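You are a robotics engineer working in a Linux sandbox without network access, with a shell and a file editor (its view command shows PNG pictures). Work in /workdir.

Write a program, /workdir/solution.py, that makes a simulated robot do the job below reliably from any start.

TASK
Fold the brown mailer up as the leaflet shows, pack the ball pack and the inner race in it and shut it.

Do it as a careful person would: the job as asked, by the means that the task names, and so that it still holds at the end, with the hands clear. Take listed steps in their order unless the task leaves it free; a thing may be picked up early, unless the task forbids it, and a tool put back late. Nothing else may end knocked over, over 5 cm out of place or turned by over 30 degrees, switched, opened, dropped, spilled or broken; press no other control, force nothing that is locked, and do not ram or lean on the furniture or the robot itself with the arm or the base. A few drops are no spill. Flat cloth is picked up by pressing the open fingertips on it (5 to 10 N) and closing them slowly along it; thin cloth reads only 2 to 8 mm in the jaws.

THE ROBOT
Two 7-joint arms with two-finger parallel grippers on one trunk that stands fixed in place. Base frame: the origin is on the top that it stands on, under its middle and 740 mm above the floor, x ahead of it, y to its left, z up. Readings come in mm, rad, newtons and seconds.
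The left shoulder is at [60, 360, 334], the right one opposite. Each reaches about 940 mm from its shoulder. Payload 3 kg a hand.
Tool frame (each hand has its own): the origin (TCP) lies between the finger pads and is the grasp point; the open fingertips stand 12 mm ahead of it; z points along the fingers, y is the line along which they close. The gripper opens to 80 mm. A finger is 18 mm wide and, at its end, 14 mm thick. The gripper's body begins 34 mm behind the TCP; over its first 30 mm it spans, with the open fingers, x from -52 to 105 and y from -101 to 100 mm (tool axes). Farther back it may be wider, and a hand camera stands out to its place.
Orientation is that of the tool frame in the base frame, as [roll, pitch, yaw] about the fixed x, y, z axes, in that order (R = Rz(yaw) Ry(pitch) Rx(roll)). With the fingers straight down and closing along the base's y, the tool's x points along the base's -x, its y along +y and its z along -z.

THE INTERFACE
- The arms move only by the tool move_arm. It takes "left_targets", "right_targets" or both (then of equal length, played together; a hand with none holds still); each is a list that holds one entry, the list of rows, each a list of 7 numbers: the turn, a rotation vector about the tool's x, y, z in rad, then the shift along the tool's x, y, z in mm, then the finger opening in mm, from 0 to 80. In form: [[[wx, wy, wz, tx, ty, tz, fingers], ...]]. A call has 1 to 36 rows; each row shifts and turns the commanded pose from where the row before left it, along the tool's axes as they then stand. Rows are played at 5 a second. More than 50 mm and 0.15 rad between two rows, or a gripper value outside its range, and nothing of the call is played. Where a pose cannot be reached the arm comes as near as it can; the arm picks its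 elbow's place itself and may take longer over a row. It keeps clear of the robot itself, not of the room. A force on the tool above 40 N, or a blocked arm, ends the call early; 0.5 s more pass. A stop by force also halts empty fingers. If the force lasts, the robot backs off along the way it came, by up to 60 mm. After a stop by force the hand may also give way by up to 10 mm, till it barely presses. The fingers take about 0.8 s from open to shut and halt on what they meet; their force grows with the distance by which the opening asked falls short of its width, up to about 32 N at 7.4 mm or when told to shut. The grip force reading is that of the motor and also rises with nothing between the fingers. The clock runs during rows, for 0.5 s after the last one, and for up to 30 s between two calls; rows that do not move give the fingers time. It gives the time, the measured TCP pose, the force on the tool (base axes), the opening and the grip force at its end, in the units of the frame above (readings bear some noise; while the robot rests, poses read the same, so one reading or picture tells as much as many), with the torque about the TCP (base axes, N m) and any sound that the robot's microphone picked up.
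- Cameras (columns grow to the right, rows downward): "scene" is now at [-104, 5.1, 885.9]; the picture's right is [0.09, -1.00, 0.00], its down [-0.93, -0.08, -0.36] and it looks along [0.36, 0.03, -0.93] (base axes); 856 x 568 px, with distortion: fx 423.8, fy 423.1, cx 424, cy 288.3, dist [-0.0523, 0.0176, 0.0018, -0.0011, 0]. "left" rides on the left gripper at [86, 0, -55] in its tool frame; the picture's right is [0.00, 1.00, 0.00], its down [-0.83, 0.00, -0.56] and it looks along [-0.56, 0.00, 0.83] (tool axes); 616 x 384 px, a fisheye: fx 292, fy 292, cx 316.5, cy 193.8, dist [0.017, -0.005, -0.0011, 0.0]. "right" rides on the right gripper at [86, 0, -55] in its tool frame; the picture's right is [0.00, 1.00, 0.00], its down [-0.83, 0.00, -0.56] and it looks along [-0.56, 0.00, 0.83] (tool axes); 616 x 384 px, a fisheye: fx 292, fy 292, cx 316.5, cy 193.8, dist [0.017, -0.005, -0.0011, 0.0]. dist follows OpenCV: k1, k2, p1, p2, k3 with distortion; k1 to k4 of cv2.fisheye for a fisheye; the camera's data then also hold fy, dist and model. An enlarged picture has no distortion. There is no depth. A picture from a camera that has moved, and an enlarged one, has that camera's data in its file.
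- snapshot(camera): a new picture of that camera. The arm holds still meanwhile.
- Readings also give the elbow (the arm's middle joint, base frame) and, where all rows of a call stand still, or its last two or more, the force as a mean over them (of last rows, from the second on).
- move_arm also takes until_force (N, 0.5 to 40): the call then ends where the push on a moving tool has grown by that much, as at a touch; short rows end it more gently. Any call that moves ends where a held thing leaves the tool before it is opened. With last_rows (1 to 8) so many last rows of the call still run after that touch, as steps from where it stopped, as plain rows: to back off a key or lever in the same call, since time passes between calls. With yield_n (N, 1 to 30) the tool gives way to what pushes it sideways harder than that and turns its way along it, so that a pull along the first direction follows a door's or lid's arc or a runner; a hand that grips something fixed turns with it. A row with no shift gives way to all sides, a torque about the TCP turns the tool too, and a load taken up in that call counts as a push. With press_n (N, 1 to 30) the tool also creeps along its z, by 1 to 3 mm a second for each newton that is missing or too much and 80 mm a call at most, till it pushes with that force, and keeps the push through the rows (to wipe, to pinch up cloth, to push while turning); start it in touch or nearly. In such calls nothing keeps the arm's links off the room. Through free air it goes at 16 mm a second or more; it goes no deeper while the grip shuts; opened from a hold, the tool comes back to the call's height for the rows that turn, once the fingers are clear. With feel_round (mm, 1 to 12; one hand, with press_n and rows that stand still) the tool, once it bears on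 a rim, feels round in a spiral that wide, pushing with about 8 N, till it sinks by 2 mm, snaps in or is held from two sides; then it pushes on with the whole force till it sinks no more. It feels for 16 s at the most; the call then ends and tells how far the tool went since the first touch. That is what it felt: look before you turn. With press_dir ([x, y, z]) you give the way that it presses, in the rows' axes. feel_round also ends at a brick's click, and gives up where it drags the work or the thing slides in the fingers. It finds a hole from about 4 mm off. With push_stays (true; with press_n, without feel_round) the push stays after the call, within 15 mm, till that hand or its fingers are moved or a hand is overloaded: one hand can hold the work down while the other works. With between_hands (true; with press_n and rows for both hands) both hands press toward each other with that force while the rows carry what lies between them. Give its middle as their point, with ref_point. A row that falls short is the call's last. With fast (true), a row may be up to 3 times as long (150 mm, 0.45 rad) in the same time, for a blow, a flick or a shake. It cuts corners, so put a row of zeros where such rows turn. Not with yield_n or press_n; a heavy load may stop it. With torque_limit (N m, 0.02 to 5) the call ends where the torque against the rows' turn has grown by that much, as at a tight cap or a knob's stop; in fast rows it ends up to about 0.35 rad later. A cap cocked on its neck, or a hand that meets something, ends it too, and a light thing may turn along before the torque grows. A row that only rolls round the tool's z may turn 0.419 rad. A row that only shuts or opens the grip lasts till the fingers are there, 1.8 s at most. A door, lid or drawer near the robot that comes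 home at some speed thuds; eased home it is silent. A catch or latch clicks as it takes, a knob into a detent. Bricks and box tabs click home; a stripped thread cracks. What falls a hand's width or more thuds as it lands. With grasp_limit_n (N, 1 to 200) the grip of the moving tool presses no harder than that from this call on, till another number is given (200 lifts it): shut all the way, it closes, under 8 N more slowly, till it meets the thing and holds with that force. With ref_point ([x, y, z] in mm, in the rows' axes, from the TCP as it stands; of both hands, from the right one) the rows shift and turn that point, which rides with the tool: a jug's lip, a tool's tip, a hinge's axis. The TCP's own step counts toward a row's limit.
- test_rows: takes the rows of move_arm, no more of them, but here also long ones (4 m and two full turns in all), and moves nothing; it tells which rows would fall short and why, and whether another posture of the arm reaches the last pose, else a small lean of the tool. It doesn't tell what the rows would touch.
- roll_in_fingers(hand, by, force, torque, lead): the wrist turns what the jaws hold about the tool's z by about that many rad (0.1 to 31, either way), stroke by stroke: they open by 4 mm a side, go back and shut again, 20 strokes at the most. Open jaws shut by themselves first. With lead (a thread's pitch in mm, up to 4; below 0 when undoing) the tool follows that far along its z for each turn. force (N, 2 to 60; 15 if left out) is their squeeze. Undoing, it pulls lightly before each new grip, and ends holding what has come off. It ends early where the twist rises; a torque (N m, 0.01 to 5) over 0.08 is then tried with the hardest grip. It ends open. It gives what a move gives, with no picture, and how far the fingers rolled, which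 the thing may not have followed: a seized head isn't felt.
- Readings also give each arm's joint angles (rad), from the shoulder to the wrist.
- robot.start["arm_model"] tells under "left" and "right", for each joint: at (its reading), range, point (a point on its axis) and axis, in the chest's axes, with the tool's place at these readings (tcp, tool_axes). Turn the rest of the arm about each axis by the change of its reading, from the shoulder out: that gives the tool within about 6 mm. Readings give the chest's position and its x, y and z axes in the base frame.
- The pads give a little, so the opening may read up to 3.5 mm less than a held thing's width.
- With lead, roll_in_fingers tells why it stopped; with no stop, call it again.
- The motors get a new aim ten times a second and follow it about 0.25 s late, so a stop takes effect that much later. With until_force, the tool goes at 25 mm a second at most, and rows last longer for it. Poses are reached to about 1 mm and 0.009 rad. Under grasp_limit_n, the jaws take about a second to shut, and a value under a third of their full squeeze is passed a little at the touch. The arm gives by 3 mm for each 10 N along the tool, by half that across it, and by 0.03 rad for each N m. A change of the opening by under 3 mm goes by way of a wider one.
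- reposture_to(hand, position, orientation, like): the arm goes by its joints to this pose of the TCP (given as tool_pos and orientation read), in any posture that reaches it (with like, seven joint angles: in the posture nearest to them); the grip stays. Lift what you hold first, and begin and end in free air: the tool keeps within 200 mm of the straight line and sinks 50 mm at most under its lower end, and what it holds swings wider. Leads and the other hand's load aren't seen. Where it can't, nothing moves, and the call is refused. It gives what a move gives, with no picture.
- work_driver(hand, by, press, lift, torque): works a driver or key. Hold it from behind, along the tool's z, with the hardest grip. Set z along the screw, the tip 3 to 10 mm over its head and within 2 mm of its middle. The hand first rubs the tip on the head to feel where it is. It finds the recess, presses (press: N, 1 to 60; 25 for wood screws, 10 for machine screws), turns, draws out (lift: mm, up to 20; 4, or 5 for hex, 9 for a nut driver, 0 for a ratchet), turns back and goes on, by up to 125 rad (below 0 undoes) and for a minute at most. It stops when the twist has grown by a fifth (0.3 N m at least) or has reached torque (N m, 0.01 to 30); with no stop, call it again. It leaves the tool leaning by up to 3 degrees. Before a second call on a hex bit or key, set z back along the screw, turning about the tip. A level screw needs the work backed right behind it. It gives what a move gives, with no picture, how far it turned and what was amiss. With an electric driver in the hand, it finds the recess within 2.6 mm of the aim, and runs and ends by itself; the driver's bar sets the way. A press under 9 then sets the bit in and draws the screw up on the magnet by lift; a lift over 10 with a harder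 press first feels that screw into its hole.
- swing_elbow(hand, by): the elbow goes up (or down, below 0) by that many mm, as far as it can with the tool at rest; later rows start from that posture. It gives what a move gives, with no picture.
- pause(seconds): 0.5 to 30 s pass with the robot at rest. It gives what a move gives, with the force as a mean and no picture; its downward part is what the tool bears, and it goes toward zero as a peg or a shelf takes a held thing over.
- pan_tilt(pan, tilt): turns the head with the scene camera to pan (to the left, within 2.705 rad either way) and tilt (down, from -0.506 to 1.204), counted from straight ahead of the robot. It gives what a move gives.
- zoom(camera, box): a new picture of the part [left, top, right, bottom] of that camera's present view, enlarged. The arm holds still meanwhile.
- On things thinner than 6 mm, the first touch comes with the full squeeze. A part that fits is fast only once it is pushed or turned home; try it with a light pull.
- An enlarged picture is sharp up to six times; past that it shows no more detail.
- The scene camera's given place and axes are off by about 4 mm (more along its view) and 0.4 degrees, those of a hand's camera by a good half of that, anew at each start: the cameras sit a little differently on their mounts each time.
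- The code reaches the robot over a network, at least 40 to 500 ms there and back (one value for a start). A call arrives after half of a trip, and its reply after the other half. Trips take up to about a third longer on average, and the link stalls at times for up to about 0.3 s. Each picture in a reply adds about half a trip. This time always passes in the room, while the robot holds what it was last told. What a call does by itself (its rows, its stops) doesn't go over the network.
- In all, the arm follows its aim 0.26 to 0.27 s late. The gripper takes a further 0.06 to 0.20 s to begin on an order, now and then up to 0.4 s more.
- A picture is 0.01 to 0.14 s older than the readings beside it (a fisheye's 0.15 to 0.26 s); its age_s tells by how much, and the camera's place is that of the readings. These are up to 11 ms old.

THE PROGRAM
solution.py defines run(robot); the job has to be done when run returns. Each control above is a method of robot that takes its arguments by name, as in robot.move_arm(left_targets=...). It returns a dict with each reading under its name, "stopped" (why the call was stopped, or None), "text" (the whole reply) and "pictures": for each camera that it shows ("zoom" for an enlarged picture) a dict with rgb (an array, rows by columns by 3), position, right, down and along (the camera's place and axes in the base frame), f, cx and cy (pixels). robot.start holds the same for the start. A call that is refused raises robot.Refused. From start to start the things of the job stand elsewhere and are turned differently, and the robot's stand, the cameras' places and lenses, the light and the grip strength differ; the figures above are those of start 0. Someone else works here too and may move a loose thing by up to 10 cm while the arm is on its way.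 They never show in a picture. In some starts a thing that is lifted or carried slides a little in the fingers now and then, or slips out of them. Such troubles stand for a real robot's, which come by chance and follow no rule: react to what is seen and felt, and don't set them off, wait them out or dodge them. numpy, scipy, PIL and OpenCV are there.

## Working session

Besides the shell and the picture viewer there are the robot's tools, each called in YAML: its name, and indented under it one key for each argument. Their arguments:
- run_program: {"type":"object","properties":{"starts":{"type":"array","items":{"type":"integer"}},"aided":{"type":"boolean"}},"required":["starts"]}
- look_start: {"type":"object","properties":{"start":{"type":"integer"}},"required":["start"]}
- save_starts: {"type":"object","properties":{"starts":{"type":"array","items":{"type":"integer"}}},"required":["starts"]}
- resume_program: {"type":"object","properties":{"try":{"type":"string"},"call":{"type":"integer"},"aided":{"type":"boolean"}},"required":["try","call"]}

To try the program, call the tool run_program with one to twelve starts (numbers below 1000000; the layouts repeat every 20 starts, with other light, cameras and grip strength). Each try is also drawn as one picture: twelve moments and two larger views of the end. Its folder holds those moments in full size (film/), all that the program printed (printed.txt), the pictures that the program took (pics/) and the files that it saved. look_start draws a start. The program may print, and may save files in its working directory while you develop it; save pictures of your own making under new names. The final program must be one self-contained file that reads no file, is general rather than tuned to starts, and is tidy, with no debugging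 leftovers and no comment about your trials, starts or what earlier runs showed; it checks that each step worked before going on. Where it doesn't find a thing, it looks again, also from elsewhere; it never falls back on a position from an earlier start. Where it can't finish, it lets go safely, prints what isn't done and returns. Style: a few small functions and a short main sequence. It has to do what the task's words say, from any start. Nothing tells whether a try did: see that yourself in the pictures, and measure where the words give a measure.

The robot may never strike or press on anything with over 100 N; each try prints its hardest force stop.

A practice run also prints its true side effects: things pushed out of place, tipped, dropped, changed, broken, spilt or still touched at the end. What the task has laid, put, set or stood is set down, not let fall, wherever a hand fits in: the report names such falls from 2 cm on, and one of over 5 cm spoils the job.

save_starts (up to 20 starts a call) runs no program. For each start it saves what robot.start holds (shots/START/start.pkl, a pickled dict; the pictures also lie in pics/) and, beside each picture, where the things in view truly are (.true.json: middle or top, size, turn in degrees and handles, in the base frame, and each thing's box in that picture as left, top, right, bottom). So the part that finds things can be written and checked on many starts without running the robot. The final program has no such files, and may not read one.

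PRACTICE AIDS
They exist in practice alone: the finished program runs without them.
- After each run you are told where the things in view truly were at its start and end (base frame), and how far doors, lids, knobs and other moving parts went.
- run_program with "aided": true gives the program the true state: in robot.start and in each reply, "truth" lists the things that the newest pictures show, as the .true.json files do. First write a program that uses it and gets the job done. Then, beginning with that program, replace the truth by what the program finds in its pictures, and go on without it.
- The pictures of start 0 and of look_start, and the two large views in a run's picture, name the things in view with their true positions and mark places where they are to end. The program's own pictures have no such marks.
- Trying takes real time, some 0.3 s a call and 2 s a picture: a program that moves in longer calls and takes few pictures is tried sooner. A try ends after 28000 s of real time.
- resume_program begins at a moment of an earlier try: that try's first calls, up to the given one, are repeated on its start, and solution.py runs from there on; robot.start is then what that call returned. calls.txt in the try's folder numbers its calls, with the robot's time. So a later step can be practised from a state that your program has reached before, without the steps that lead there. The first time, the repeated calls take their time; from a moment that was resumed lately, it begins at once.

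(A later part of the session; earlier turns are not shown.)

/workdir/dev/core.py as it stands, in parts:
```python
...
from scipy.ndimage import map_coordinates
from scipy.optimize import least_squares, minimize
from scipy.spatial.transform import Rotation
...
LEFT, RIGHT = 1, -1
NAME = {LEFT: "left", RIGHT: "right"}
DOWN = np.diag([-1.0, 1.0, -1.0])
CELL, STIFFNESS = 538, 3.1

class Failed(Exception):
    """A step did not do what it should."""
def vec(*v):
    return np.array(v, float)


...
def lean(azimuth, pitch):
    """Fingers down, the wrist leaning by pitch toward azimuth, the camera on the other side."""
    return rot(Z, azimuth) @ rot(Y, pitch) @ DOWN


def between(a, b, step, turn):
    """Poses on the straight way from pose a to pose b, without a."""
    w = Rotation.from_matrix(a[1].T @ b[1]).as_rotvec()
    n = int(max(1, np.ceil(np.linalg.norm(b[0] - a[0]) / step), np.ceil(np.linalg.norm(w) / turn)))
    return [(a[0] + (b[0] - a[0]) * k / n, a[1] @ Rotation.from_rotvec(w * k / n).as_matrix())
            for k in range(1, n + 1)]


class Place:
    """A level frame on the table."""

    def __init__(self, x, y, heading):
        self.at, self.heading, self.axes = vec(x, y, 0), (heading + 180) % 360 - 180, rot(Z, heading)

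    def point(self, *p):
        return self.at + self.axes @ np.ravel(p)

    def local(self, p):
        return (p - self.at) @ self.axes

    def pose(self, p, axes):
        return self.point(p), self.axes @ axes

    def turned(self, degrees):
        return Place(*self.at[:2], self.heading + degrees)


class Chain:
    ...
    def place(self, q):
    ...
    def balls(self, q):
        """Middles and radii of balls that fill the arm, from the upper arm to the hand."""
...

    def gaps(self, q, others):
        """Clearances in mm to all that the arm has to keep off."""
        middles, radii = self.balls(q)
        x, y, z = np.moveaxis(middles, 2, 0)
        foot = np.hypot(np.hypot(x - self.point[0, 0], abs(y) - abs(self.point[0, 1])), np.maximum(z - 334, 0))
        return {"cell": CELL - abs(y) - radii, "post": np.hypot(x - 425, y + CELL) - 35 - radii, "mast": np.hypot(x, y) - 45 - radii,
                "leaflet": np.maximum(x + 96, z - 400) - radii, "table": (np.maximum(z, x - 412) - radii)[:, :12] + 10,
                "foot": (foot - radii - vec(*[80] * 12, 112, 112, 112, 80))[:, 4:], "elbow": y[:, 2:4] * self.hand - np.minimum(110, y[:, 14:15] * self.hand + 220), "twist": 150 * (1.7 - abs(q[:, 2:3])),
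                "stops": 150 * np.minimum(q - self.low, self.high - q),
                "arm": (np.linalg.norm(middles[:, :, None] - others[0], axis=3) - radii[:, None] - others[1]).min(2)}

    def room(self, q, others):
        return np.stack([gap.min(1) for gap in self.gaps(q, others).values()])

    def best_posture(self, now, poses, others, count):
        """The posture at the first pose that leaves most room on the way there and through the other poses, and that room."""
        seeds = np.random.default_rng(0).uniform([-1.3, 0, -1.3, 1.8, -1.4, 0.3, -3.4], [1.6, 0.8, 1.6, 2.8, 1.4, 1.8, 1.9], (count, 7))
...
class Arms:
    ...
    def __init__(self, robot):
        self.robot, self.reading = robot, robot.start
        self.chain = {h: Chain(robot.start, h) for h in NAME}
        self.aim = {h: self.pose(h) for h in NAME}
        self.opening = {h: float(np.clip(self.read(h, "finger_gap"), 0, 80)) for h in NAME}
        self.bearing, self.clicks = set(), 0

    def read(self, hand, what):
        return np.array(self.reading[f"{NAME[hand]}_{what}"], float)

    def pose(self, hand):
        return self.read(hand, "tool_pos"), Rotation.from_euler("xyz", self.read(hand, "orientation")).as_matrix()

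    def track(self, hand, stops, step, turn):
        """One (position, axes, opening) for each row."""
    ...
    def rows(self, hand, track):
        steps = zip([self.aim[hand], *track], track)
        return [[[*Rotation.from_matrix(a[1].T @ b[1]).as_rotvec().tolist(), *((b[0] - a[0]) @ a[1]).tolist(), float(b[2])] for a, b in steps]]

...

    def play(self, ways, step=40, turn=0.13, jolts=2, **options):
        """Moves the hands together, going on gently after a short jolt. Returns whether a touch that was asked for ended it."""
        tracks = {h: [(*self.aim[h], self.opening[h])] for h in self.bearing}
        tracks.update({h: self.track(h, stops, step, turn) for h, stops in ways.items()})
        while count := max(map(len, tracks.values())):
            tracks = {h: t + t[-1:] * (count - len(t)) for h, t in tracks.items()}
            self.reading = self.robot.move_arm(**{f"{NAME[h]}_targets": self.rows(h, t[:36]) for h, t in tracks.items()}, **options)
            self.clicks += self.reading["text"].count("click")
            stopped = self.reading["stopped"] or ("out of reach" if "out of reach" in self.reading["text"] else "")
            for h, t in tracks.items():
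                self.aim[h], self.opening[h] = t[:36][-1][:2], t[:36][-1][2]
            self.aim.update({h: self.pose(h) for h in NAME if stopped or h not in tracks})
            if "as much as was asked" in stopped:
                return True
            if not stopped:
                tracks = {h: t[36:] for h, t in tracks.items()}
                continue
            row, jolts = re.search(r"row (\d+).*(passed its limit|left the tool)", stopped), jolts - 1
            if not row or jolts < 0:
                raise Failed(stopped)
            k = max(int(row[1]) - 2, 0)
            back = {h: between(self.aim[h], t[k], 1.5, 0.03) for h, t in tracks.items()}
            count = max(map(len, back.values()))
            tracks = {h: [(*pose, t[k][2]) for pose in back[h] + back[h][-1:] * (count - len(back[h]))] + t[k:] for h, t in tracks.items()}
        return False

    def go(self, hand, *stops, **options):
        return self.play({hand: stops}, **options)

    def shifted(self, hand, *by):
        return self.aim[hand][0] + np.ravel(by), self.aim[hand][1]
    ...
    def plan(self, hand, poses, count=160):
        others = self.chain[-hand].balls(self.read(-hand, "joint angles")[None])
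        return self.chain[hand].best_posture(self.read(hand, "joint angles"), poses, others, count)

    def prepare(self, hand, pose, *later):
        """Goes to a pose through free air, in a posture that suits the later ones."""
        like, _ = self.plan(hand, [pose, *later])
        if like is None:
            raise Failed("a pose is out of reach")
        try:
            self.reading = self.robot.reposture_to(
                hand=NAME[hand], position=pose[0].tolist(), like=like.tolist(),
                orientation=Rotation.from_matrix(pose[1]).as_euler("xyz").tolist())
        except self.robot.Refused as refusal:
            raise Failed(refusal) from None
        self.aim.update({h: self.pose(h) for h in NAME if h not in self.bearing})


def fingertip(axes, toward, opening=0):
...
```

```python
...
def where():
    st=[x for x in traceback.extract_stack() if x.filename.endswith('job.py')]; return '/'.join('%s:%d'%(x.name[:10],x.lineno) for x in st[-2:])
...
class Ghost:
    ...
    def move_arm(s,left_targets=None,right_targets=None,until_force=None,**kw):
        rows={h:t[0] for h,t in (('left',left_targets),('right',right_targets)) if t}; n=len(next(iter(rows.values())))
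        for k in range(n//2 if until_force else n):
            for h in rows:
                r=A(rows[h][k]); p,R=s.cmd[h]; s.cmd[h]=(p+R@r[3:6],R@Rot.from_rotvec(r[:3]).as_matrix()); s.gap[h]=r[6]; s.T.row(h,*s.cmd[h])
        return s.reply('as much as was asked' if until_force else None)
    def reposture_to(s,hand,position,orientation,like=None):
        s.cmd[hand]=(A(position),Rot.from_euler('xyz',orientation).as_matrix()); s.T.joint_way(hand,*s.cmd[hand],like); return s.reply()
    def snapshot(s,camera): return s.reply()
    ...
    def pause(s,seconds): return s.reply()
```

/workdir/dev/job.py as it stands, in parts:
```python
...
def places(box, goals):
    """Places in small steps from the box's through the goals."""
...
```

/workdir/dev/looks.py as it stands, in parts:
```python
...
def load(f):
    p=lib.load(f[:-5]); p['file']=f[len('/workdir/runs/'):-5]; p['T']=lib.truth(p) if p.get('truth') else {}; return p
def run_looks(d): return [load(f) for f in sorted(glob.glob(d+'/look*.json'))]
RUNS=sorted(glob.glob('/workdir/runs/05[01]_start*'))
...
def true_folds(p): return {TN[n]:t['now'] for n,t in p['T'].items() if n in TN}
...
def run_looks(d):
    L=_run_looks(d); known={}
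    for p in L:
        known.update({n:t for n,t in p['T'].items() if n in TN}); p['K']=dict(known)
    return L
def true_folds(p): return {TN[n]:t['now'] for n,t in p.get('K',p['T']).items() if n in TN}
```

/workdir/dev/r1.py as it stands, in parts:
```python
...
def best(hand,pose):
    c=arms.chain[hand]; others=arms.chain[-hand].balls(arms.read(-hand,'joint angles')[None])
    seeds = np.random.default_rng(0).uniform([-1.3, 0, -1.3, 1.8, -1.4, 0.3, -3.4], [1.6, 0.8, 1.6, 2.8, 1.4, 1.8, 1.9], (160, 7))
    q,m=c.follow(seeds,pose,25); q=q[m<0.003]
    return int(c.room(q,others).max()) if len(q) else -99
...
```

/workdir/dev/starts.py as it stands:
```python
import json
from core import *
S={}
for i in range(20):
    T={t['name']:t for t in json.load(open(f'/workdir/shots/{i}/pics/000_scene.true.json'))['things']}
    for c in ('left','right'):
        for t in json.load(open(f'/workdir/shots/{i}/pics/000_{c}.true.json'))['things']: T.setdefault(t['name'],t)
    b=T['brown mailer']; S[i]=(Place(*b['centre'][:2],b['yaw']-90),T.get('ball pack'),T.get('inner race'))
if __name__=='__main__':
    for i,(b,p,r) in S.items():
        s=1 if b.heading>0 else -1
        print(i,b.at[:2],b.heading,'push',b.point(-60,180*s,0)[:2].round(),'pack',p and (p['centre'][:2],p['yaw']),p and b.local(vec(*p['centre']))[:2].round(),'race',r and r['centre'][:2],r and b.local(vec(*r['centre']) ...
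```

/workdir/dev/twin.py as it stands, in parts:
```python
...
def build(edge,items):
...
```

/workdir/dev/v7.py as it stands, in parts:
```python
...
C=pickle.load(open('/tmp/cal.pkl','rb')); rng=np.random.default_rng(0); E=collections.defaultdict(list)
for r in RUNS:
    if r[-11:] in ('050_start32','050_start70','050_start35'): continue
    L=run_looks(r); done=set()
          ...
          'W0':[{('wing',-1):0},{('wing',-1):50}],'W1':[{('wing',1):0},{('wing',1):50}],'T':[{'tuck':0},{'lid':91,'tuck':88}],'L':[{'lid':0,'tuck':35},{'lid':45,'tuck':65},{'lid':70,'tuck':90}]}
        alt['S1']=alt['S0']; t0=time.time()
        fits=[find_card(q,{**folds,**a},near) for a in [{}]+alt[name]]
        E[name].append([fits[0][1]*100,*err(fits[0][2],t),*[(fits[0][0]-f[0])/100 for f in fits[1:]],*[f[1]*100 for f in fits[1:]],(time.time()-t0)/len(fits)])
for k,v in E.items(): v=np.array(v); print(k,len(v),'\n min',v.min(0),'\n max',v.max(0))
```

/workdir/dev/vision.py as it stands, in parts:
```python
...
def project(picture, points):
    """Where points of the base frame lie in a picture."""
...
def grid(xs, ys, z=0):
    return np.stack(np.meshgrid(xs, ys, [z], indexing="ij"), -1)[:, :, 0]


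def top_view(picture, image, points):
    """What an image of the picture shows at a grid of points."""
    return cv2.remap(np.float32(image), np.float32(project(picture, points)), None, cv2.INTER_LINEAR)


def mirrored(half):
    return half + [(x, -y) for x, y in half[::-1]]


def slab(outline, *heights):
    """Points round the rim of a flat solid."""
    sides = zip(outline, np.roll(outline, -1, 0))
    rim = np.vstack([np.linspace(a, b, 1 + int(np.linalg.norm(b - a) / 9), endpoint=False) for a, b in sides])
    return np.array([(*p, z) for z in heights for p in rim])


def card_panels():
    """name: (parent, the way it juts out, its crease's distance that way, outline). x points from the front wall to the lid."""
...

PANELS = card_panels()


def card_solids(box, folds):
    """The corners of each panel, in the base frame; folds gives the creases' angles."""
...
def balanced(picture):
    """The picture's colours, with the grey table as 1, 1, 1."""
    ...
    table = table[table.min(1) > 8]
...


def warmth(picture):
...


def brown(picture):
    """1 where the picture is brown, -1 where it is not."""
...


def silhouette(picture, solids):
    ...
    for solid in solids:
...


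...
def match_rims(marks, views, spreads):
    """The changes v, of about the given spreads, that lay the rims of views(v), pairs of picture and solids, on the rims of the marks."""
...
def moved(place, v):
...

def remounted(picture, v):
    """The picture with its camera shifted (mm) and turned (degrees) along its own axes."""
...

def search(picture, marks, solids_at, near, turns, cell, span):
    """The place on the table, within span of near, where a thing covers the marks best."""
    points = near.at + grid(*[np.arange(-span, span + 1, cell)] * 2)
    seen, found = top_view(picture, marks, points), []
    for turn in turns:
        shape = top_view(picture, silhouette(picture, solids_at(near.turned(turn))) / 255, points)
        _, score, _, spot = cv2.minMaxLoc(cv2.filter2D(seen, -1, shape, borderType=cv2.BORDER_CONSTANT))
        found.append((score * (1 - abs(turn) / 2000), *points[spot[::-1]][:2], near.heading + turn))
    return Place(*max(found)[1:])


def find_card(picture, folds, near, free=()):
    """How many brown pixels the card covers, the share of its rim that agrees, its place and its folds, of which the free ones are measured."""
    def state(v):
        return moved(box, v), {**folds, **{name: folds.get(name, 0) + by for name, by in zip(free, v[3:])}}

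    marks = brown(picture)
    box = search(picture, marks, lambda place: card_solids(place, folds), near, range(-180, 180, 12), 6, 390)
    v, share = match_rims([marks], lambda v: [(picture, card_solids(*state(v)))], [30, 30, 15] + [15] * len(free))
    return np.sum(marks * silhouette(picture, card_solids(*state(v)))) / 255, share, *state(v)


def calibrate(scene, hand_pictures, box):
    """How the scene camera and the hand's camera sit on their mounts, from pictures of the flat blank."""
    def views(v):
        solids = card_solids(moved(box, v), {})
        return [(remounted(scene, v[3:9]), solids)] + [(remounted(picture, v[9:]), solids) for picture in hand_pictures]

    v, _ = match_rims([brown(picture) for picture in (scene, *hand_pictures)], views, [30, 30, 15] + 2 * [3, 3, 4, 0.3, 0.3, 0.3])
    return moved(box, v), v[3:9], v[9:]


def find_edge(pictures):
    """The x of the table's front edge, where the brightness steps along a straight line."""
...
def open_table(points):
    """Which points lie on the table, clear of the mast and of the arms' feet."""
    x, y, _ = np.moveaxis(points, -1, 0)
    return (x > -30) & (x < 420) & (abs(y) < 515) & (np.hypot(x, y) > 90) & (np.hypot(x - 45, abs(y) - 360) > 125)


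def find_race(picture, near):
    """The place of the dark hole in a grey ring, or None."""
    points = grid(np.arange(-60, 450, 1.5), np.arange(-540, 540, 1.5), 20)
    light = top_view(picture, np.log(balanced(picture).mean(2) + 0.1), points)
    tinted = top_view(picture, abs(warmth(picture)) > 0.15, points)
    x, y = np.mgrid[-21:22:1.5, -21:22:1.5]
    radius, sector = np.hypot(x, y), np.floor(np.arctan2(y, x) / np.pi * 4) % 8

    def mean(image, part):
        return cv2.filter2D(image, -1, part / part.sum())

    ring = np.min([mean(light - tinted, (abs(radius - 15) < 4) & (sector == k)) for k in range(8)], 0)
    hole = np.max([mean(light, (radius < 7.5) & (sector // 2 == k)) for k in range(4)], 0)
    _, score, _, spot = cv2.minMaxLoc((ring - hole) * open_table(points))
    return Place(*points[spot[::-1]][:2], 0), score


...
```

```bash
cd /workdir/dev; python - <<'E'
s=open('vision.py').read()
a=s.index('def find_card('); b=s.index('def calibrate(')
s=s[:a]+'''def find_card(picture, folds, near):
    """How many brown pixels the card covers, the share of its rim that agrees, its place and its folds, with the springy ones measured."""
    def state(v):
        return moved(box, v), {**folds, **{name: folds[name] + by for name, by in zip(free, v[3:])}}

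    marks, free = brown(picture), [name for name in SPRINGY if name in folds]
    box = search(picture, marks, lambda place: card_solids(place, folds), near, range(-180, 180, 12), 6, 390)
    v, share = match_rims([marks], lambda v: [(picture, card_solids(*state(v)))], [30, 30, 15] + [SPRINGY[name] for name in free])
    return np.sum(marks * silhouette(picture, card_solids(*state(v)))) / 255, share, *state(v)


'''+s[b:]
s=s.replace('PANELS = card_panels()\n','PANELS = card_panels()\nSPRINGY = {"front": 10, "back": 15, "lid": 6, "tuck": 15, ("wing", LEFT): 15, ("wing", RIGHT): 15}\n')
open('vision.py','w').write(s)
s=open('v7.py').read()
s=s.replace("for r in RUNS:","def one(r):\n    E=[]").replace("'050_start35'): continue","'050_start35'): return E").replace("E[name].append([","E.append((name,[").replace("len(fits)])\n","len(fits)],[round(fits[0][3][k]-true_folds(p).get(k,np.nan)) if k in true_folds(p) else '?' for k in SPRINGY if k in folds],p['file']))\n    return E\nimport multiprocessing as mp\ncv2.setNumThreads(0)\nfor o in mp.Pool(2).map(one,RUNS):\n    for n,v,f,file in o:\n        E[n].append(v)\n        if n!='flat' and (max(np.abs(v[1:4]))>2.5 or v[0]<70 or min(v[4:4+(len(v)-5)//2])<1): print(file,n,np.array(v),f)\n")
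s=s.replace("        alt['S1']","        folds.update({'back':90} if 'back' in folds else {}); folds.update({'lid':0} if name=='T' else {})\n        alt['S1']")
open('v7.py','w').write(s)
E
export OMP_NUM_THREADS=1 OPENBLAS_NUM_THREADS=1; time python v7.py
```

```text
050_start21/look018 F [ 96.2  -0.5   1.7  -0.6  -0.  425.2   0.6  89.3  12.2  95.8   0.7] [2]
050_start21/look020 F [  51.4   -0.8    3.2   -0.7   49.6 -140.9   30.8    9.3   10.7   11.     0.6] [-2]
050_start21/look044 W0 [100.   -0.3   1.5  -0.2  11.    0.1  82.8 100.    0.6] [-4, 0, 1]
050_start21/look048 W1 [97.  -0.4  2.  -0.2  0.5  0.2 97.8 97.3  0.7] [0, 0, 2, 2]
050_start21/look050 T [ 96.   -0.7   2.   -0.3  -5.4  24.2 100.   90.2   0.9] [0, 0, 0, 0, 2, 23]
051_start28/look022 F [ 91.7   0.3  -0.9  -0.1   0.5 381.7   0.2  86.6  11.3  91.2   0.6] [2]
051_start28/look024 F [  50.5   -0.7    0.    -0.3   52.9 -141.5    1.2   12.9   11.4    9.9    0.6] [-12]
051_start28/look054 W0 [100.    0.3  -1.1   0.1   8.3   0.1  82.4 100.    0.7] [-4, -1, 0]
051_start28/look058 W1 [100.    0.1  -0.6  -0.1   0.    0.1 100.  100.    0.7] [0, 0, 0, 1]
051_start28/look060 T [100.    0.1  -0.5  -0.3  -0.2  33.2 100.   82.4   1. ] [0, 0, 0, -1, 0, 1]
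051_start28/look062 L [97.5  0.7 -1.2 -0.3 35.2  0.2  0.2 73.5 97.9 97.9  0.8] [1, 0, 0, 0, 0, 0]
051_start33/look020 F [ 91.5  -0.8   0.8  -0.3   0.2 360.8  -0.1  87.3   9.1  91.5   0.5] [2]
051_start33/look022 F [  52.5   -0.9    1.1   -0.2   36.1 -134.2   38.9   12.4   17.6   10.2    0.6] [-8]
051_start33/look052 W0 [100.   -0.4   0.4   0.1  14.3  -0.1  80.4 100.    1. ] [-5, 0, 1]
051_start33/look056 W1 [98.2 -0.6  0.9  0.   0.2  0.1 97.9 98.3  0.7] [0, 0, 1, 2]
051_start33/look058 T [100.   -0.6   0.6   0.1  -0.1  22.6 100.   87.8   0.9] [0, 0, 0, 0, 1, 2]
051_start33/look060 L [98.4 -0.2  0.1 -0.4 25.3  0.2  0.2 73.2 98.6 98.6  0.8] [1, -1, 0, 52, 1, 0]
051_start38/look021 F [ 96.9  -0.7  -0.7  -0.1  -0.5 357.6   0.3  94.1  10.5  96.9   0.6] [4]
051_start38/look023 F [  51.6   -1.7    0.2   -0.4   35.4 -133.     9.9   13.2   11.2   11.     0.6] [-2]
051_start38/look053 W0 [97.2 -1.3 -0.4 -0.  15.7  0.2 78.6 97.9  0.7] [-4, 0, 0]
051_start38/look057 W1 [95.7 -0.7 -0.1  0.3  0.2  0.1 96.1 96.1  0.7] [0, 0, -2, 2]
051_start38/look059 T [100.   -0.8  -0.2  -0.5  -0.1  26.7 100.   87.7   0.9] [0, 0, 0, 0, -2, 2]
051_start38/look061 L [97.6 -0.7 -0.8 -0.2 31.6  0.3  0.3 74.6 98.6 98.6  1.2] [1, -1, 0, 52, -2, 0]
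051_start39/look021 F [ 94.   -0.1   1.5   0.1   0.  327.3   0.   90.8  13.9  94.    0.6] [3]
051_start39/look023 F [  47.9   -1.     2.4    0.     2.6 -113.4   24.1   48.9   18.8    9.     0.6] [-6]
051_start39/look053 W0 [100.   -0.    1.7   0.2  14.8   0.   80.2 100.    0.8] [-4, 0, 1]
051_start39/look057 W1 [97.7 -0.1  2.2  0.6  0.4  0.1 98.3 97.8  0.9] [0, 0, 5, 2]
051_start39/look059 T [100.   -0.1   1.8   0.2   0.2  27.1 100.   83.8   0.9] [0, 0, 0, 0, 5, 2]
051_start39/look061 L [98.4  0.3  0.9  0.3 28.2  0.2  0.2 74.7 98.6 98.6  0.8] [1, -1, 0, 0, 5, 1]
051_start41/look022 F [ 93.8  -1.1   0.1  -0.3  -0.  370.5  -0.1  88.6   9.9  93.5   0.5] [2]
051_start41/look024 F [  51.8   -1.7    1.2   -0.2   42.1 -119.1   25.8   12.5   12.    10.9    0.7] [-2]
051_start47/look021 F [ 88.5   1.3   0.6   0.1   0.1 360.6  77.4  84.2  11.3  60.1   0.5] [2]
051_start47/look023 F [  52.7    0.5    2.2   -0.3    0.4 -134.6   19.2   52.9   14.2    9.8    0.5] [-5]
051_start47/look053 W0 [100.    2.1   0.6   0.3  13.8   0.1  84.9 100.    0.7] [-4, 0, 1]
051_start47/look057 W1 [56.1 -0.6 10.4  6.8  0.1  0.  55.4 56.1  0.9] [-5, 4, 6, -7]
051_start47/look059 T [100.    1.2   0.8  -0.1  -0.   22.  100.   87.1   0.8] [0, 0, 0, -1, 6, 1]
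051_start47/look061 L [99.2  1.7  0.1 -0.5 26.   0.3  0.3 73.8 99.3 99.3  0.8] [1, -1, 0, 52, 6, 1]
051_start52/look020 F [ 95.6   1.3   1.   -0.1   0.4 325.9   0.1  89.8  77.   95.2   0.6] [3]
051_start52/look022 F [  52.7    0.6    2.3   -0.4    0.3 -134.3   37.6   52.7   16.3   11.7    0.6] [-12]
flat 19 
 min [82.8 -1.3 -0.9 -0.6  0.8 77.9  0.4] 
 max [94.2  1.3  2.2  0.6  2.4 89.4  0.6]
F 16 
 min [  47.9   -1.7   -0.9   -0.7   -0.5 -141.5   -0.1    9.3    9.1    9.     0.5] 
 max [ 96.9   1.3   3.2   0.1  52.9 425.2  77.4  94.1  77.   96.9   0.7]
B 8 
 min [83.1 -0.9 -0.6 -0.7 29.7 85.4 55.2 14.9  0.6] 
 max [ 92.4   1.4   1.4   0.3  53.2 194.4  65.3  45.1   0.8]
S0 7 
 min [92.1 -0.7 -1.1 -0.4 72.6 32.9 79.9 71.4 73.5 72.1  0.5] 
 max [ 99.    2.    1.4   0.1  97.8  43.7 108.7  76.6  79.2  76.8   0.8]
S1 7 
 min [95.5 -0.9 -0.7 -0.4 94.8 37.6 84.6 66.8 74.6 72.3  0.5] 
 max [100.    1.7   1.6   0.1 126.5  50.  113.7  71.7  77.   77.5   0.9]
W0 6 
 min [97.2 -1.3 -1.1 -0.2  8.3 -0.1 78.6 97.9  0.6] 
 max [100.    2.1   1.7   0.3  15.7   0.2  84.9 100.    1. ]
W1 6 
 min [56.1 -0.7 -0.6 -0.2  0.   0.  55.4 56.1  0.7] 
 max [100.    0.1  10.4   6.8   0.5   0.2 100.  100.    0.9]
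T 6 
 min [ 96.   -0.8  -0.5  -0.5  -5.4  22.  100.   82.4   0.8] 
 max [100.    1.2   2.    0.2   0.2  33.2 100.   90.2   1. ]
L 5 
 min [97.5 -0.7 -1.2 -0.5 25.3  0.2  0.2 73.2 97.9 97.9  0.8] 
 max [99.2  1.7  0.9  0.3 35.2  0.3  0.3 74.7 99.3 99.3  1.2]
real	1m33.241s
user	2m52.359s
sys	0m6.069s
```

```bash
cd /workdir/dev; python - <<'E'
s=open('vision.py').read()
a=s.index('def search('); b=s.index('def calibrate(')
s=s[:a]+'''def square(place, span, cell, z=0):
    return place.at + grid(*[np.arange(-span, span + 1, cell)] * 2, z)


def search(picture, marks, solids_at, near, turns, span, cell):
    """The place on the table, within span of near, where a thing covers the marks best."""
    points = square(near, span, cell)
    seen, found = top_view(picture, marks, points), []
    for turn in turns:
        shape = top_view(picture, silhouette(picture, solids_at(near.turned(turn))) / 255, points)
        _, score, _, spot = cv2.minMaxLoc(cv2.filter2D(seen, -1, shape, borderType=cv2.BORDER_CONSTANT))
        found.append((score * (1 - abs(turn) / 2000), *points[spot[::-1]][:2], near.heading + turn))
    return Place(*max(found)[1:])


def find_card(picture, folds, box):
    """How many brown pixels the card covers, the share of its rim that agrees, its place and its folds, with the springy ones measured."""
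    def state(v):
        return moved(box, v), {**folds, **{name: folds[name] + by for name, by in zip(free, v[3:])}}

    marks, free = brown(picture), [name for name in SPRINGY if name in folds]
    for turns in range(-180, 180, 12), range(-15, 16, 3):
        box = search(picture, marks, lambda place: card_solids(place, folds), box, turns, 390, 6)
    v, share = match_rims([marks], lambda v: [(picture, card_solids(*state(v)))], [30, 30, 15] + [SPRINGY[name] for name in free])
    return np.sum(marks * silhouette(picture, card_solids(*state(v)))) / 255, share, *state(v)


'''+s[b:]
a=s.index('def find_race(')
s=s[:a]+'''def find_race(picture, near, span):
    """How clearly a dark hole in a grey ring shows within span of near, and its place."""
    points = square(near, span, 1.5, 20)
    light = top_view(picture, np.log(balanced(picture).mean(2) + 0.1), points)
    tinted = top_view(picture, abs(warmth(picture)) > 0.15, points)
    x, y = np.mgrid[-21:22:1.5, -21:22:1.5]
    radius, sector = np.hypot(x, y), np.floor(np.arctan2(y, x) / np.pi * 4) % 8

    def mean(image, part):
        return cv2.filter2D(image, -1, part / part.sum())

    ring = np.min([mean(light - tinted, (abs(radius - 15) < 4) & (sector == k)) for k in range(8)], 0)
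    hole = np.max([mean(light, (radius < 7.5) & (sector // 2 == k)) for k in range(4)], 0)
    _, score, _, spot = cv2.minMaxLoc((ring - hole) * open_table(points))
    return score, Place(*points[spot[::-1]][:2], 0)


def find_pack(picture, near, span):
    """How clearly the blue carton with its white label shows within span of near, and its place."""
    def solids(place):
        return [place.at + slab(mirrored([(-27, 19), (27, 19)]), 0, 19) @ place.axes.T]

    blue, points = np.clip((-warmth(picture) - 0.2) / 0.08, -1, 1), square(near, span, 3, 15)
    _, area, _, spot = cv2.minMaxLoc(cv2.blur(top_view(picture, blue > 0, points), (15, 15)) * open_table(points))
    pack = Place(*points[spot[::-1]][:2], 0)
    if area < 0.2:
        return 0, pack
    around = silhouette(picture, [square(pack, 48, 96, 15).reshape(-1, 3)]) > 0
    white = np.minimum(balanced(picture).min(2) - 1.7, -brown(picture))
    marks = np.where(around, np.clip(np.maximum(blue, white), -1, 1), -1)
    pack = search(picture, marks, solids, pack, range(-90, 90, 15), 60, 2)
    v, share = match_rims([marks], lambda v: [(picture, solids(moved(pack, v)))], [10, 10, 15])
    return share, moved(pack, v)
'''
open('vision.py','w').write(s)
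E
cat > v6.py <<'E'
from looks import *
import time,pickle,collections,multiprocessing as mp
cv2.setNumThreads(0)
C=pickle.load(open('/tmp/cal.pkl','rb')); R=collections.defaultdict(list); which=sys.argv[1]
name,f={'race':('inner race',find_race),'pack':('ball pack',find_pack)}[which]
def one(r):
    L=run_looks(r); seen=set(); out=[]
    for p in L:
        t=p['T'].get(name); kind='zoom' if p['zoom'] else p['tag'].split('/')[-1]
        if p['camera']=='scene' and not p['zoom'] or kind=='side': continue
        if kind in('aside','item_below') and p['camera']!=('left' if which=='pack' else 'right'): continue
        key=(kind,p['camera'],str(t and np.round(np.array(t['centre'])/10)))
        if key in seen and kind!='calibrate': continue
        seen.add(key)
        q=remounted(p,C[r][0]) if p['zoom'] else remounted(p,C[r][1]) if p['camera']=='right' else p
        near,span=(Place(t['centre'][0]+8,t['centre'][1]-5,0),60) if kind=='item_below' and t else (Place(200,0,0),540)
        sc,b=f(q,near,span)
        if t and abs(t['centre'][1])<100: kind+=' inbox'
        if not t: out.append(((kind,'absent'),[sc],(p['file'],b.at[:2]) if sc>.3 else None))
        else:
            e=(b.at-t['centre'])[:2]; dh=(b.heading-t['yaw']+90)%180-90 if which=='pack' else 0; ok=np.hypot(*e)<8 and abs(dh)<12
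            out.append(((kind,'ok' if ok else 'wrong'),[sc,*e,dh],(p['file'],t['centre'],b.at[:2],round(dh)) if not ok and sc>.3 or ok and sc<.5 and kind in('zoom','aside','item_below') else None))
    return out
for o in mp.Pool(2).map(one,RUNS):
    for k,v,msg in o:
        R[k].append(v)
        if msg: print(*k,round(v[0],2),*msg)
for k,v in sorted(R.items()): v=np.array(v); print(k,len(v),'min',np.round(v.min(0),2).tolist(),'max',np.round(v.max(0),2).tolist())
E
export OMP_NUM_THREADS=1 OPENBLAS_NUM_THREADS=1; time python v6.py pack; time python v6.py race
```

```text
zoom wrong 0.69 050_start32/look002 [259.0, 460.0, 10.0] [237.6 463.2] 2
zoom inbox wrong 0.64 050_start35/look041 [312.0, 25.0, 13.0] [321.3  26.1] 1
calibrate wrong 0.58 050_start70/look004 [139.0, 246.0, 10.0] [133.5 242.6] 54
zoom inbox wrong 0.7 051_start47/look047 [314.0, 26.0, 13.0] [322.   27.3] 1
zoom wrong 0.69 051_start52/look002 [259.0, 460.0, 10.0] [237.5 467.2] 2
('aside', 'ok') 11 min [0.96, -4.61, -4.04, -1.01] max [1.0, 0.34, 2.89, 1.69]
('aside', 'wrong') 2 min [0.0, -1.0, -39.0, -22.0] max [0.0, 5.0, 4.0, 82.0]
('calibrate', 'ok') 25 min [0.96, -0.81, -2.84, -1.2] max [1.0, 5.0, 3.87, 0.34]
('calibrate', 'wrong') 1 min [0.58, -5.54, -3.41, 53.53] max [0.58, -5.54, -3.41, 53.53]
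('item_below', 'ok') 23 min [0.83, -3.44, -3.94, -0.8] max [1.0, 2.8, 3.55, 1.05]
('zoom', 'ok') 25 min [0.96, -0.01, -0.78, -1.01] max [1.0, 3.85, 3.81, 0.58]
('zoom', 'wrong') 2 min [0.69, -21.54, 3.17, 2.15] max [0.69, -21.36, 7.22, 2.22]
('zoom inbox', 'ok') 24 min [0.0, -4.0, -3.58, -3.72] max [0.85, 7.32, 1.49, 2.0]
('zoom inbox', 'wrong') 22 min [0.0, -695.0, -583.0, -63.0] max [0.7, 13.0, 10.0, 89.0]
zoom inbox wrong 0.69 050_start35/look053 [353.0, -39.0, 13.0] [ 363.5 -166.5] 0
zoom inbox wrong 0.38 051_start28/look056 [329.0, -7.0, 13.0] [ 303.5 -112.5] 0
zoom inbox wrong 0.47 051_start33/look054 [329.0, -5.0, 13.0] [ 293. -114.] 0
zoom inbox wrong 0.32 051_start38/look055 [331.0, -6.0, 13.0] [ 299. -111.] 0
zoom inbox wrong 0.34 051_start39/look055 [329.0, -6.0, 13.0] [ 306.5 -108. ] 0
zoom inbox wrong 0.31 051_start47/look055 [325.0, -4.0, 13.0] [ 297.5 -114. ] 0
('aside', 'ok') 13 min [0.81, -2.5, -2.5, 0.0] max [1.5, 1.5, 1.5, 0.0]
('calibrate', 'ok') 25 min [0.43, -3.5, -2.0, 0.0] max [1.44, 2.0, 2.5, 0.0]
('calibrate', 'wrong') 1 min [0.1, 29.0, 36.5, 0.0] max [0.1, 29.0, 36.5, 0.0]
('item_below', 'ok') 18 min [0.98, -2.5, -3.5, 0.0] max [1.57, 2.0, 1.0, 0.0]
('zoom', 'ok') 23 min [0.89, -4.5, -3.0, 0.0] max [1.43, 2.0, 2.5, 0.0]
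('zoom inbox', 'ok') 27 min [0.28, 1.0, -3.0, 0.0] max [0.99, 5.5, 1.0, 0.0]
('zoom inbox', 'wrong') 16 min [0.07, -149.5, -307.5, 0.0] max [0.69, 56.0, 526.0, 0.0]
real	0m25.484s
user	0m46.281s
sys	0m2.622s

real	0m50.721s
user	1m22.534s
sys	0m7.499s
```

```bash
cd /workdir/dev; cp job.py job_v6.py; cp core.py core_v6.py
python - <<'E'
import pickle
for i in range(20):
    s=pickle.load(open(f'/workdir/shots/{i}/start.pkl','rb')); print(i,[round(v,2) for v in s['head pan, tilt']],[round(v) for v in s['pictures']['scene']['position']],s['pictures']['scene']['rgb'].shape[:2],end=' | ')
print(s.keys())
E
grep -h -o "stopped[^|]*" ../runs/051_start41/log.txt ../runs/050_start21/log.txt | sort | uniq -c | sort -rn | head; grep -h "left the tool" ../runs/051_start41/printed.txt | head -3
```

```text
0 [0.09, 1.2] [-104, 5, 886] (568, 856) | 1 [-0.02, 1.11] [-97, -1, 891] (568, 856) | 2 [-0.24, 1.18] [-103, -14, 887] (568, 856) | 3 [0.24, 1.19] [-105, 14, 886] (568, 856) | 4 [-0.07, 1.08] [-95, -4, 893] (568, 856) | 5 [-0.15, 1.23] [-106, -8, 884] (568, 856) | 6 [0.05, 1.16] [-100, 3, 889] (568, 856) | 7 [0.06, 1.09] [-96, 4, 893] (568, 856) | 8 [-0.16, 1.11] [-98, -10, 891] (568, 856) | 9 [0.15, 1.14] [-100, 9, 890] (568, 856) | 10 [0.03, 1.04] [-92, 2, 896] (568, 856) | 11 [-0.04, 1.21] [-104, -2, 886] (568, 856) | 12 [0.09, 1.02] [-91, 7, 897] (568, 856) | 13 [0.06, 1.06] [-94, 4, 895] (568, 856) | 14 [-0.06, 1.16] [-101, -4, 888] (568, 856) | 15 [-0.36, 1.08] [-99, -23, 893] (568, 856) | 16 [0.12, 1.13] [-99, 7, 890] (568, 856) | 17 [-0.09, 1.19] [-103, -5, 886] (568, 856) | 18 [-0.05, 1.17] [-102, -3, 888] (568, 856) | 19 [0.02, 1.19] [-103, 1, 887] (568, 856) | dict_keys(['stopped', 'text', 'time', 'left_tool_pos', 'left_orientation', 'left_force', 'left_wrist_torque',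 'left_finger_gap', 'left_gripper_force', 'left_joint angles', 'left_elbow', 'right_tool_pos', 'right_orientation', 'right_force', 'right_wrist_torque', 'right_finger_gap', 'right_gripper_force', 'right_joint angles', 'right_elbow', 'chest position', 'chest axes', 'head pan, tilt', 'pictures', 'arm_model'])
      3 stopped in row 8 (right hand): the force on the tool changed by as much as  
      2 stopped in row 7 (right hand): the held thing left the tool; the commanded  
      2 stopped in row 3 (right hand): the held thing left the tool; the commanded  
      1 stopped in row 9 (right hand): the held thing left the tool; the commanded  
      1 stopped in row 9 (right hand): the force on the tool changed by as much as  
      1 stopped in row 9 (left hand): the force on the tool changed by as much as w 
      1 stopped in row 8 (left hand): the force on the tool changed by as much as w 
      1 stopped in row 6 (right hand): the held thing left the tool; the commanded  
      1 stopped in row 6 (right hand): the force on the tool passed its limit at 45 
      1 stopped in row 6 (right hand): the force on the tool passed its limit at 40 
FAILED stopped in row 3 (right hand): the held thing left the tool; the commanded pose is now the measured one
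```

```bash
cd /workdir/dev; python - <<'E'
s=open('core.py').read()
s=s.replace("from scipy.optimize import least_squares, minimize","from scipy.optimize import least_squares")
s=s.replace('''    def gaps(self, q, others):
        """Clearances in mm to all that the arm has to keep off."""
        middles, radii = self.balls(q)
        x, y, z = np.moveaxis(middles, 2, 0)
        foot = np.hypot(np.hypot(x - self.point[0, 0], abs(y) - abs(self.point[0, 1])), np.maximum(z - 334, 0))
        return {"cell": CELL - abs(y) - radii, "post": np.hypot(x - 425, y + CELL) - 35 - radii, "mast": np.hypot(x, y) - 45 - radii,
                "leaflet": np.maximum(x + 96, z - 400) - radii, "table": (np.maximum(z, x - 412) - radii)[:, :12] + 10,
                "foot": (foot - radii - vec(*[80] * 12, 112, 112, 112, 80))[:, 4:], "elbow": y[:, 2:4] * self.hand - np.minimum(110, y[:, 14:15] * self.hand + 220), "twist": 150 * (1.7 - abs(q[:, 2:3])),
                "stops": 150 * np.minimum(q - self.low, self.high - q),
                "arm": (np.linalg.norm(middles[:, :, None] - others[0], axis=3) - radii[:, None] - others[1]).min(2)}
''','''    def gaps(self, q, others):
        """Clearances in mm to all that the arm has to keep off. others: the other arm's balls and the x of the table's edge."""
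        (middles, radii), (other_middles, other_radii, edge) = self.balls(q), others
        x, y, z = np.moveaxis(middles, 2, 0)
        foot = np.hypot(np.hypot(x - FOOT[0], abs(y) - FOOT[1]), np.maximum(z - 334, 0))
        return {"cell": CELL - abs(y) - radii,
                "post": np.hypot(x - 425, y + CELL) - 35 - radii,
                "mast": np.hypot(x, y) - 45 - radii,
                "leaflet": np.maximum(x + 96, z - 400) - radii,
                "table": (np.maximum(z, x - edge - 12) - radii)[:, :12] + 10,
                "foot": (foot - radii - vec(*[80] * 12, 112, 112, 112, 80))[:, 4:],
                "elbow": y[:, 2:4] * self.hand - np.minimum(110, y[:, 14:15] * self.hand + 220),
                "twist": 150 * (1.7 - abs(q[:, 2:3])),
                "stops": 150 * np.minimum(q - self.low, self.high - q),
                "arm": (np.linalg.norm(middles[:, :, None] - other_middles, axis=3) - radii[:, None] - other_radii).min(2)}
''')
s=s.replace("CELL, STIFFNESS = 538, 3.1","FOOT = np.array([60.0, 360.0, 0.0])  # of the left arm\nCELL = 538  # from the middle to the cell's side walls\nSTIFFNESS = 3.1  # N for each mm that a hand is pressed down")
s=s.replace("self.bearing, self.clicks = set(), 0","self.holding, self.clicks, self.edge = set(), 0, 450")
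s=s.replace("self.bearing","self.holding")
a=s.index('    def play('); b=s.index('    def go(')
s=s[:a]+'''    def send(self, tracks, options):
        """Plays rows and returns why they were stopped, if they were."""
        self.reading = self.robot.move_arm(**{f"{NAME[h]}_targets": self.rows(h, t) for h, t in tracks.items()}, **options)
        self.clicks += self.reading["text"].count("click")
        stopped = self.reading["stopped"] or ("out of reach" if "out of reach" in self.reading["text"] else "")
        for h, t in tracks.items():
            self.aim[h], self.opening[h] = t[-1][:2], t[-1][2]
        self.aim.update({h: self.pose(h) for h in NAME if stopped or h not in tracks})
        if any(self.read(h, "finger_gap") < 1 for h in self.holding):
            raise Failed("what a hand held has slipped out")
        return stopped

    def resumed(self, tracks, row):
        """The tracks from a row on, with a gentle way there from where the hands have stopped."""
        ways = {h: between(self.aim[h], t[row], 1.5, 0.03) for h, t in tracks.items()}
        return {h: [(*pose, tracks[h][row][2]) for pose in way] + tracks[h][row:] for h, way in padded(ways).items()}

    def play(self, hand, stops, step=40, turn=0.13, jolts=2, **options):
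        """Moves a hand while the other keeps its hold, going on after a short jolt. Returns whether a touch that was asked for ended it."""
        tracks = {h: [(*self.aim[h], self.opening[h])] for h in self.holding}
        tracks = padded({**tracks, hand: self.track(hand, stops, step, turn)})
        while tracks[hand]:
            stopped = self.send({h: t[:36] for h, t in tracks.items()}, options)
            row = re.search(r"row (\\d+).*(passed its limit|left the tool)", stopped)
            if "as much as was asked" in stopped:
                return True
            if not stopped:
                tracks = {h: t[36:] for h, t in tracks.items()}
            elif not row or jolts < 0.1:
                raise Failed(stopped)
            elif "limit" in row[2]:
                tracks, jolts = self.resumed(tracks, max(int(row[1]) - 2, 0)), jolts - 1
            else:
                tracks, jolts = self.resumed(tracks, min(int(row[1]), len(tracks[hand]) - 1)), jolts - 0.2
        return False

'''+s[b:]
s=s.replace('''    def go(self, hand, *stops, **options):
        return self.play({hand: stops}, **options)

''','').replace("def play(self, hand, stops, step","def go(self, hand, *stops, step")
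s=s.replace('''class Place:''','''def padded(lists):
    """The lists, made equally long by repeating their last entries."""
    count = max(map(len, lists.values()))
    return {key: entries + entries[-1:] * (count - len(entries)) for key, entries in lists.items()}


class Place:''')
s=s.replace('''        others = self.chain[-hand].balls(self.read(-hand, "joint angles")[None])
''','''        others = *self.chain[-hand].balls(self.read(-hand, "joint angles")[None]), self.edge
''')
s=s.replace('''        try:
            self.reading = self.robot.reposture_to(
                hand=NAME[hand], position=pose[0].tolist(), like=like.tolist(),
                orientation=Rotation.from_matrix(pose[1]).as_euler("xyz").tolist())
        except self.robot.Refused as refusal:
            raise Failed(refusal) from None
        self.aim.update({h: self.pose(h) for h in NAME if h not in self.holding})
''','''        self.reading = self.robot.reposture_to(hand=NAME[hand], position=pose[0].tolist(), like=like.tolist(),
                                               orientation=Rotation.from_matrix(pose[1]).as_euler("xyz").tolist())
        self.aim.update({h: self.pose(h) for h in NAME if h not in self.holding})

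    def rest(self, *hands):
        for hand in hands:
            self.prepare(hand, (vec(540, 290 * hand, 330), DOWN))
''')
open('core.py','w').write(s)
E
cat > eyes.py <<'E'
from vision import *

RACE, PACK = "inner race", "ball pack"
FINDERS = {RACE: find_race, PACK: find_pack}
OUTLOOKS = [(LEFT, 350, 310, 340), (RIGHT, 350, -310, 340), (RIGHT, 280, -40, 430), (LEFT, 330, 170, 400), (RIGHT, 330, -170, 400)]


class Eyes:
    """Keeps what has been seen: how the cameras sit, the card's place and folds, and the items' places."""

    def __init__(self, arms):
        self.arms, self.robot, self.mounts, self.overview = arms, arms.robot, {}, None
        self.box, self.folds, self.seen, self.items = Place(250, 0, 180), {}, {}, {}

    def corrected(self, camera, picture):
        return remounted(picture, self.mounts.get(camera, np.zeros(6)))

    def scene(self):
        corners = project(self.overview, grid((40 if self.folds else -60, 700), (-330, 330)).reshape(-1, 3))
        corners = np.clip(corners, 0, self.overview["rgb"].shape[1::-1]).astype(int)
        reply = self.robot.zoom(camera="scene", box=[*corners.min(0).tolist(), *corners.max(0).tolist()])
        return self.corrected("scene", reply["pictures"]["zoom"])

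    def from_hand(self, hand):
        self.robot.pause(seconds=0.5)
        return self.corrected(NAME[hand], self.robot.snapshot(camera=NAME[hand])["pictures"][NAME[hand]])

    def from_above(self, hand, x, y, z, azimuth=0):
        axes = lean(azimuth, 36)
        self.arms.prepare(hand, (vec(x, y, z) - axes @ vec(86, 0, -55), axes))
        return self.from_hand(hand)

    def views(self, near):
        """The scene camera's picture, then pictures that the hands take, the nearest first."""
        yield self.scene()
        for hand, *where in sorted(OUTLOOKS, key=lambda outlook: np.hypot(*(outlook[1:3] - near.at[:2]))):
            picture = self.from_above(hand, *where)
            self.arms.rest(hand)
            yield picture

    def survey(self):
        """Finds the flat blank, and by it how the cameras sit; then the table's edge."""
        self.robot.pan_tilt(pan=0, tilt=1.15)
        self.overview, self.mounts = self.robot.snapshot(camera="scene")["pictures"]["scene"], {}
        blank, scene = self.card(), self.scene()
        closer = [self.from_above(RIGHT, *where) for where in ((320, -200, 340), (300, 70, 340), (320, 0, 360, 180))]
        self.arms.rest(RIGHT)
        self.mounts["scene"], self.mounts["right"] = calibrate(scene, closer, blank)
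        self.arms.edge = find_edge([self.corrected("scene", scene)] + [self.corrected("right", picture) for picture in closer])

    def card(self, *changes):
        """The card's place. Of the changes to its folds, the one that it shows is kept."""
        choices = [{**self.folds, **change} for change in changes or [{}]]
        for picture in self.views(self.box):
            fits = [(*find_card(picture, folds, self.box), folds) for folds in choices]
            _, share, *state = max(fits, key=lambda fit: fit[0])
            if share > 0.65:
                self.box, self.seen, self.folds = state
                return self.box
        raise Failed("the mailer is not to be seen")

    def item(self, name):
        middle = Place(200, 0, 0)
        for picture in self.views(self.items.get(name, middle)):
            score, place = FINDERS[name](picture, middle, 540)
            if score > 0.75:
                self.items[name] = place
                return place
        raise Failed(f"the {name} is not to be seen")

    def item_below(self, hand, name):
        """The item's place as the hand over it sees it, or else as it was last seen."""
        score, place = FINDERS[name](self.from_hand(hand), self.items[name], 140)
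        if score > 0.75:
            self.items[name] = place
        return self.items[name]
E
python - <<'E'
s=open('/workdir/dev/vision.py').read()
s=s.replace("return moved(box, v), v[3:9], v[9:]","return v[3:9], v[9:]")
s=s.replace("(x > -30) & (x < 420)","(x > -30) & (x < 450)")
open('/workdir/dev/vision.py','w').write(s)
E
sed -n '/def send/,/def shifted/p' core.py
```

```text
    def send(self, tracks, options):
        """Plays rows and returns why they were stopped, if they were."""
        self.reading = self.robot.move_arm(**{f"{NAME[h]}_targets": self.rows(h, t) for h, t in tracks.items()}, **options)
        self.clicks += self.reading["text"].count("click")
        stopped = self.reading["stopped"] or ("out of reach" if "out of reach" in self.reading["text"] else "")
        for h, t in tracks.items():
            self.aim[h], self.opening[h] = t[-1][:2], t[-1][2]
        self.aim.update({h: self.pose(h) for h in NAME if stopped or h not in tracks})
        if any(self.read(h, "finger_gap") < 1 for h in self.holding):
            raise Failed("what a hand held has slipped out")
        return stopped

    def resumed(self, tracks, row):
        """The tracks from a row on, with a gentle way there from where the hands have stopped."""
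        ways = {h: between(self.aim[h], t[row], 1.5, 0.03) for h, t in tracks.items()}
        return {h: [(*pose, tracks[h][row][2]) for pose in way] + tracks[h][row:] for h, way in padded(ways).items()}

    def go(self, hand, *stops, step=40, turn=0.13, jolts=2, **options):
        """Moves a hand while the other keeps its hold, going on after a short jolt. Returns whether a touch that was asked for ended it."""
        tracks = {h: [(*self.aim[h], self.opening[h])] for h in self.holding}
        tracks = padded({**tracks, hand: self.track(hand, stops, step, turn)})
        while tracks[hand]:
            stopped = self.send({h: t[:36] for h, t in tracks.items()}, options)
            row = re.search(r"row (\d+).*(passed its limit|left the tool)", stopped)
            if "as much as was asked" in stopped:
                return True
            if not stopped:
                tracks = {h: t[36:] for h, t in tracks.items()}
            elif not row or jolts < 0.1:
                raise Failed(stopped)
            elif "limit" in row[2]:
                tracks, jolts = self.resumed(tracks, max(int(row[1]) - 2, 0)), jolts - 1
            else:
                tracks, jolts = self.resumed(tracks, min(int(row[1]), len(tracks[hand]) - 1)), jolts - 0.2
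        return False

    def shifted(self, hand, *by):
```

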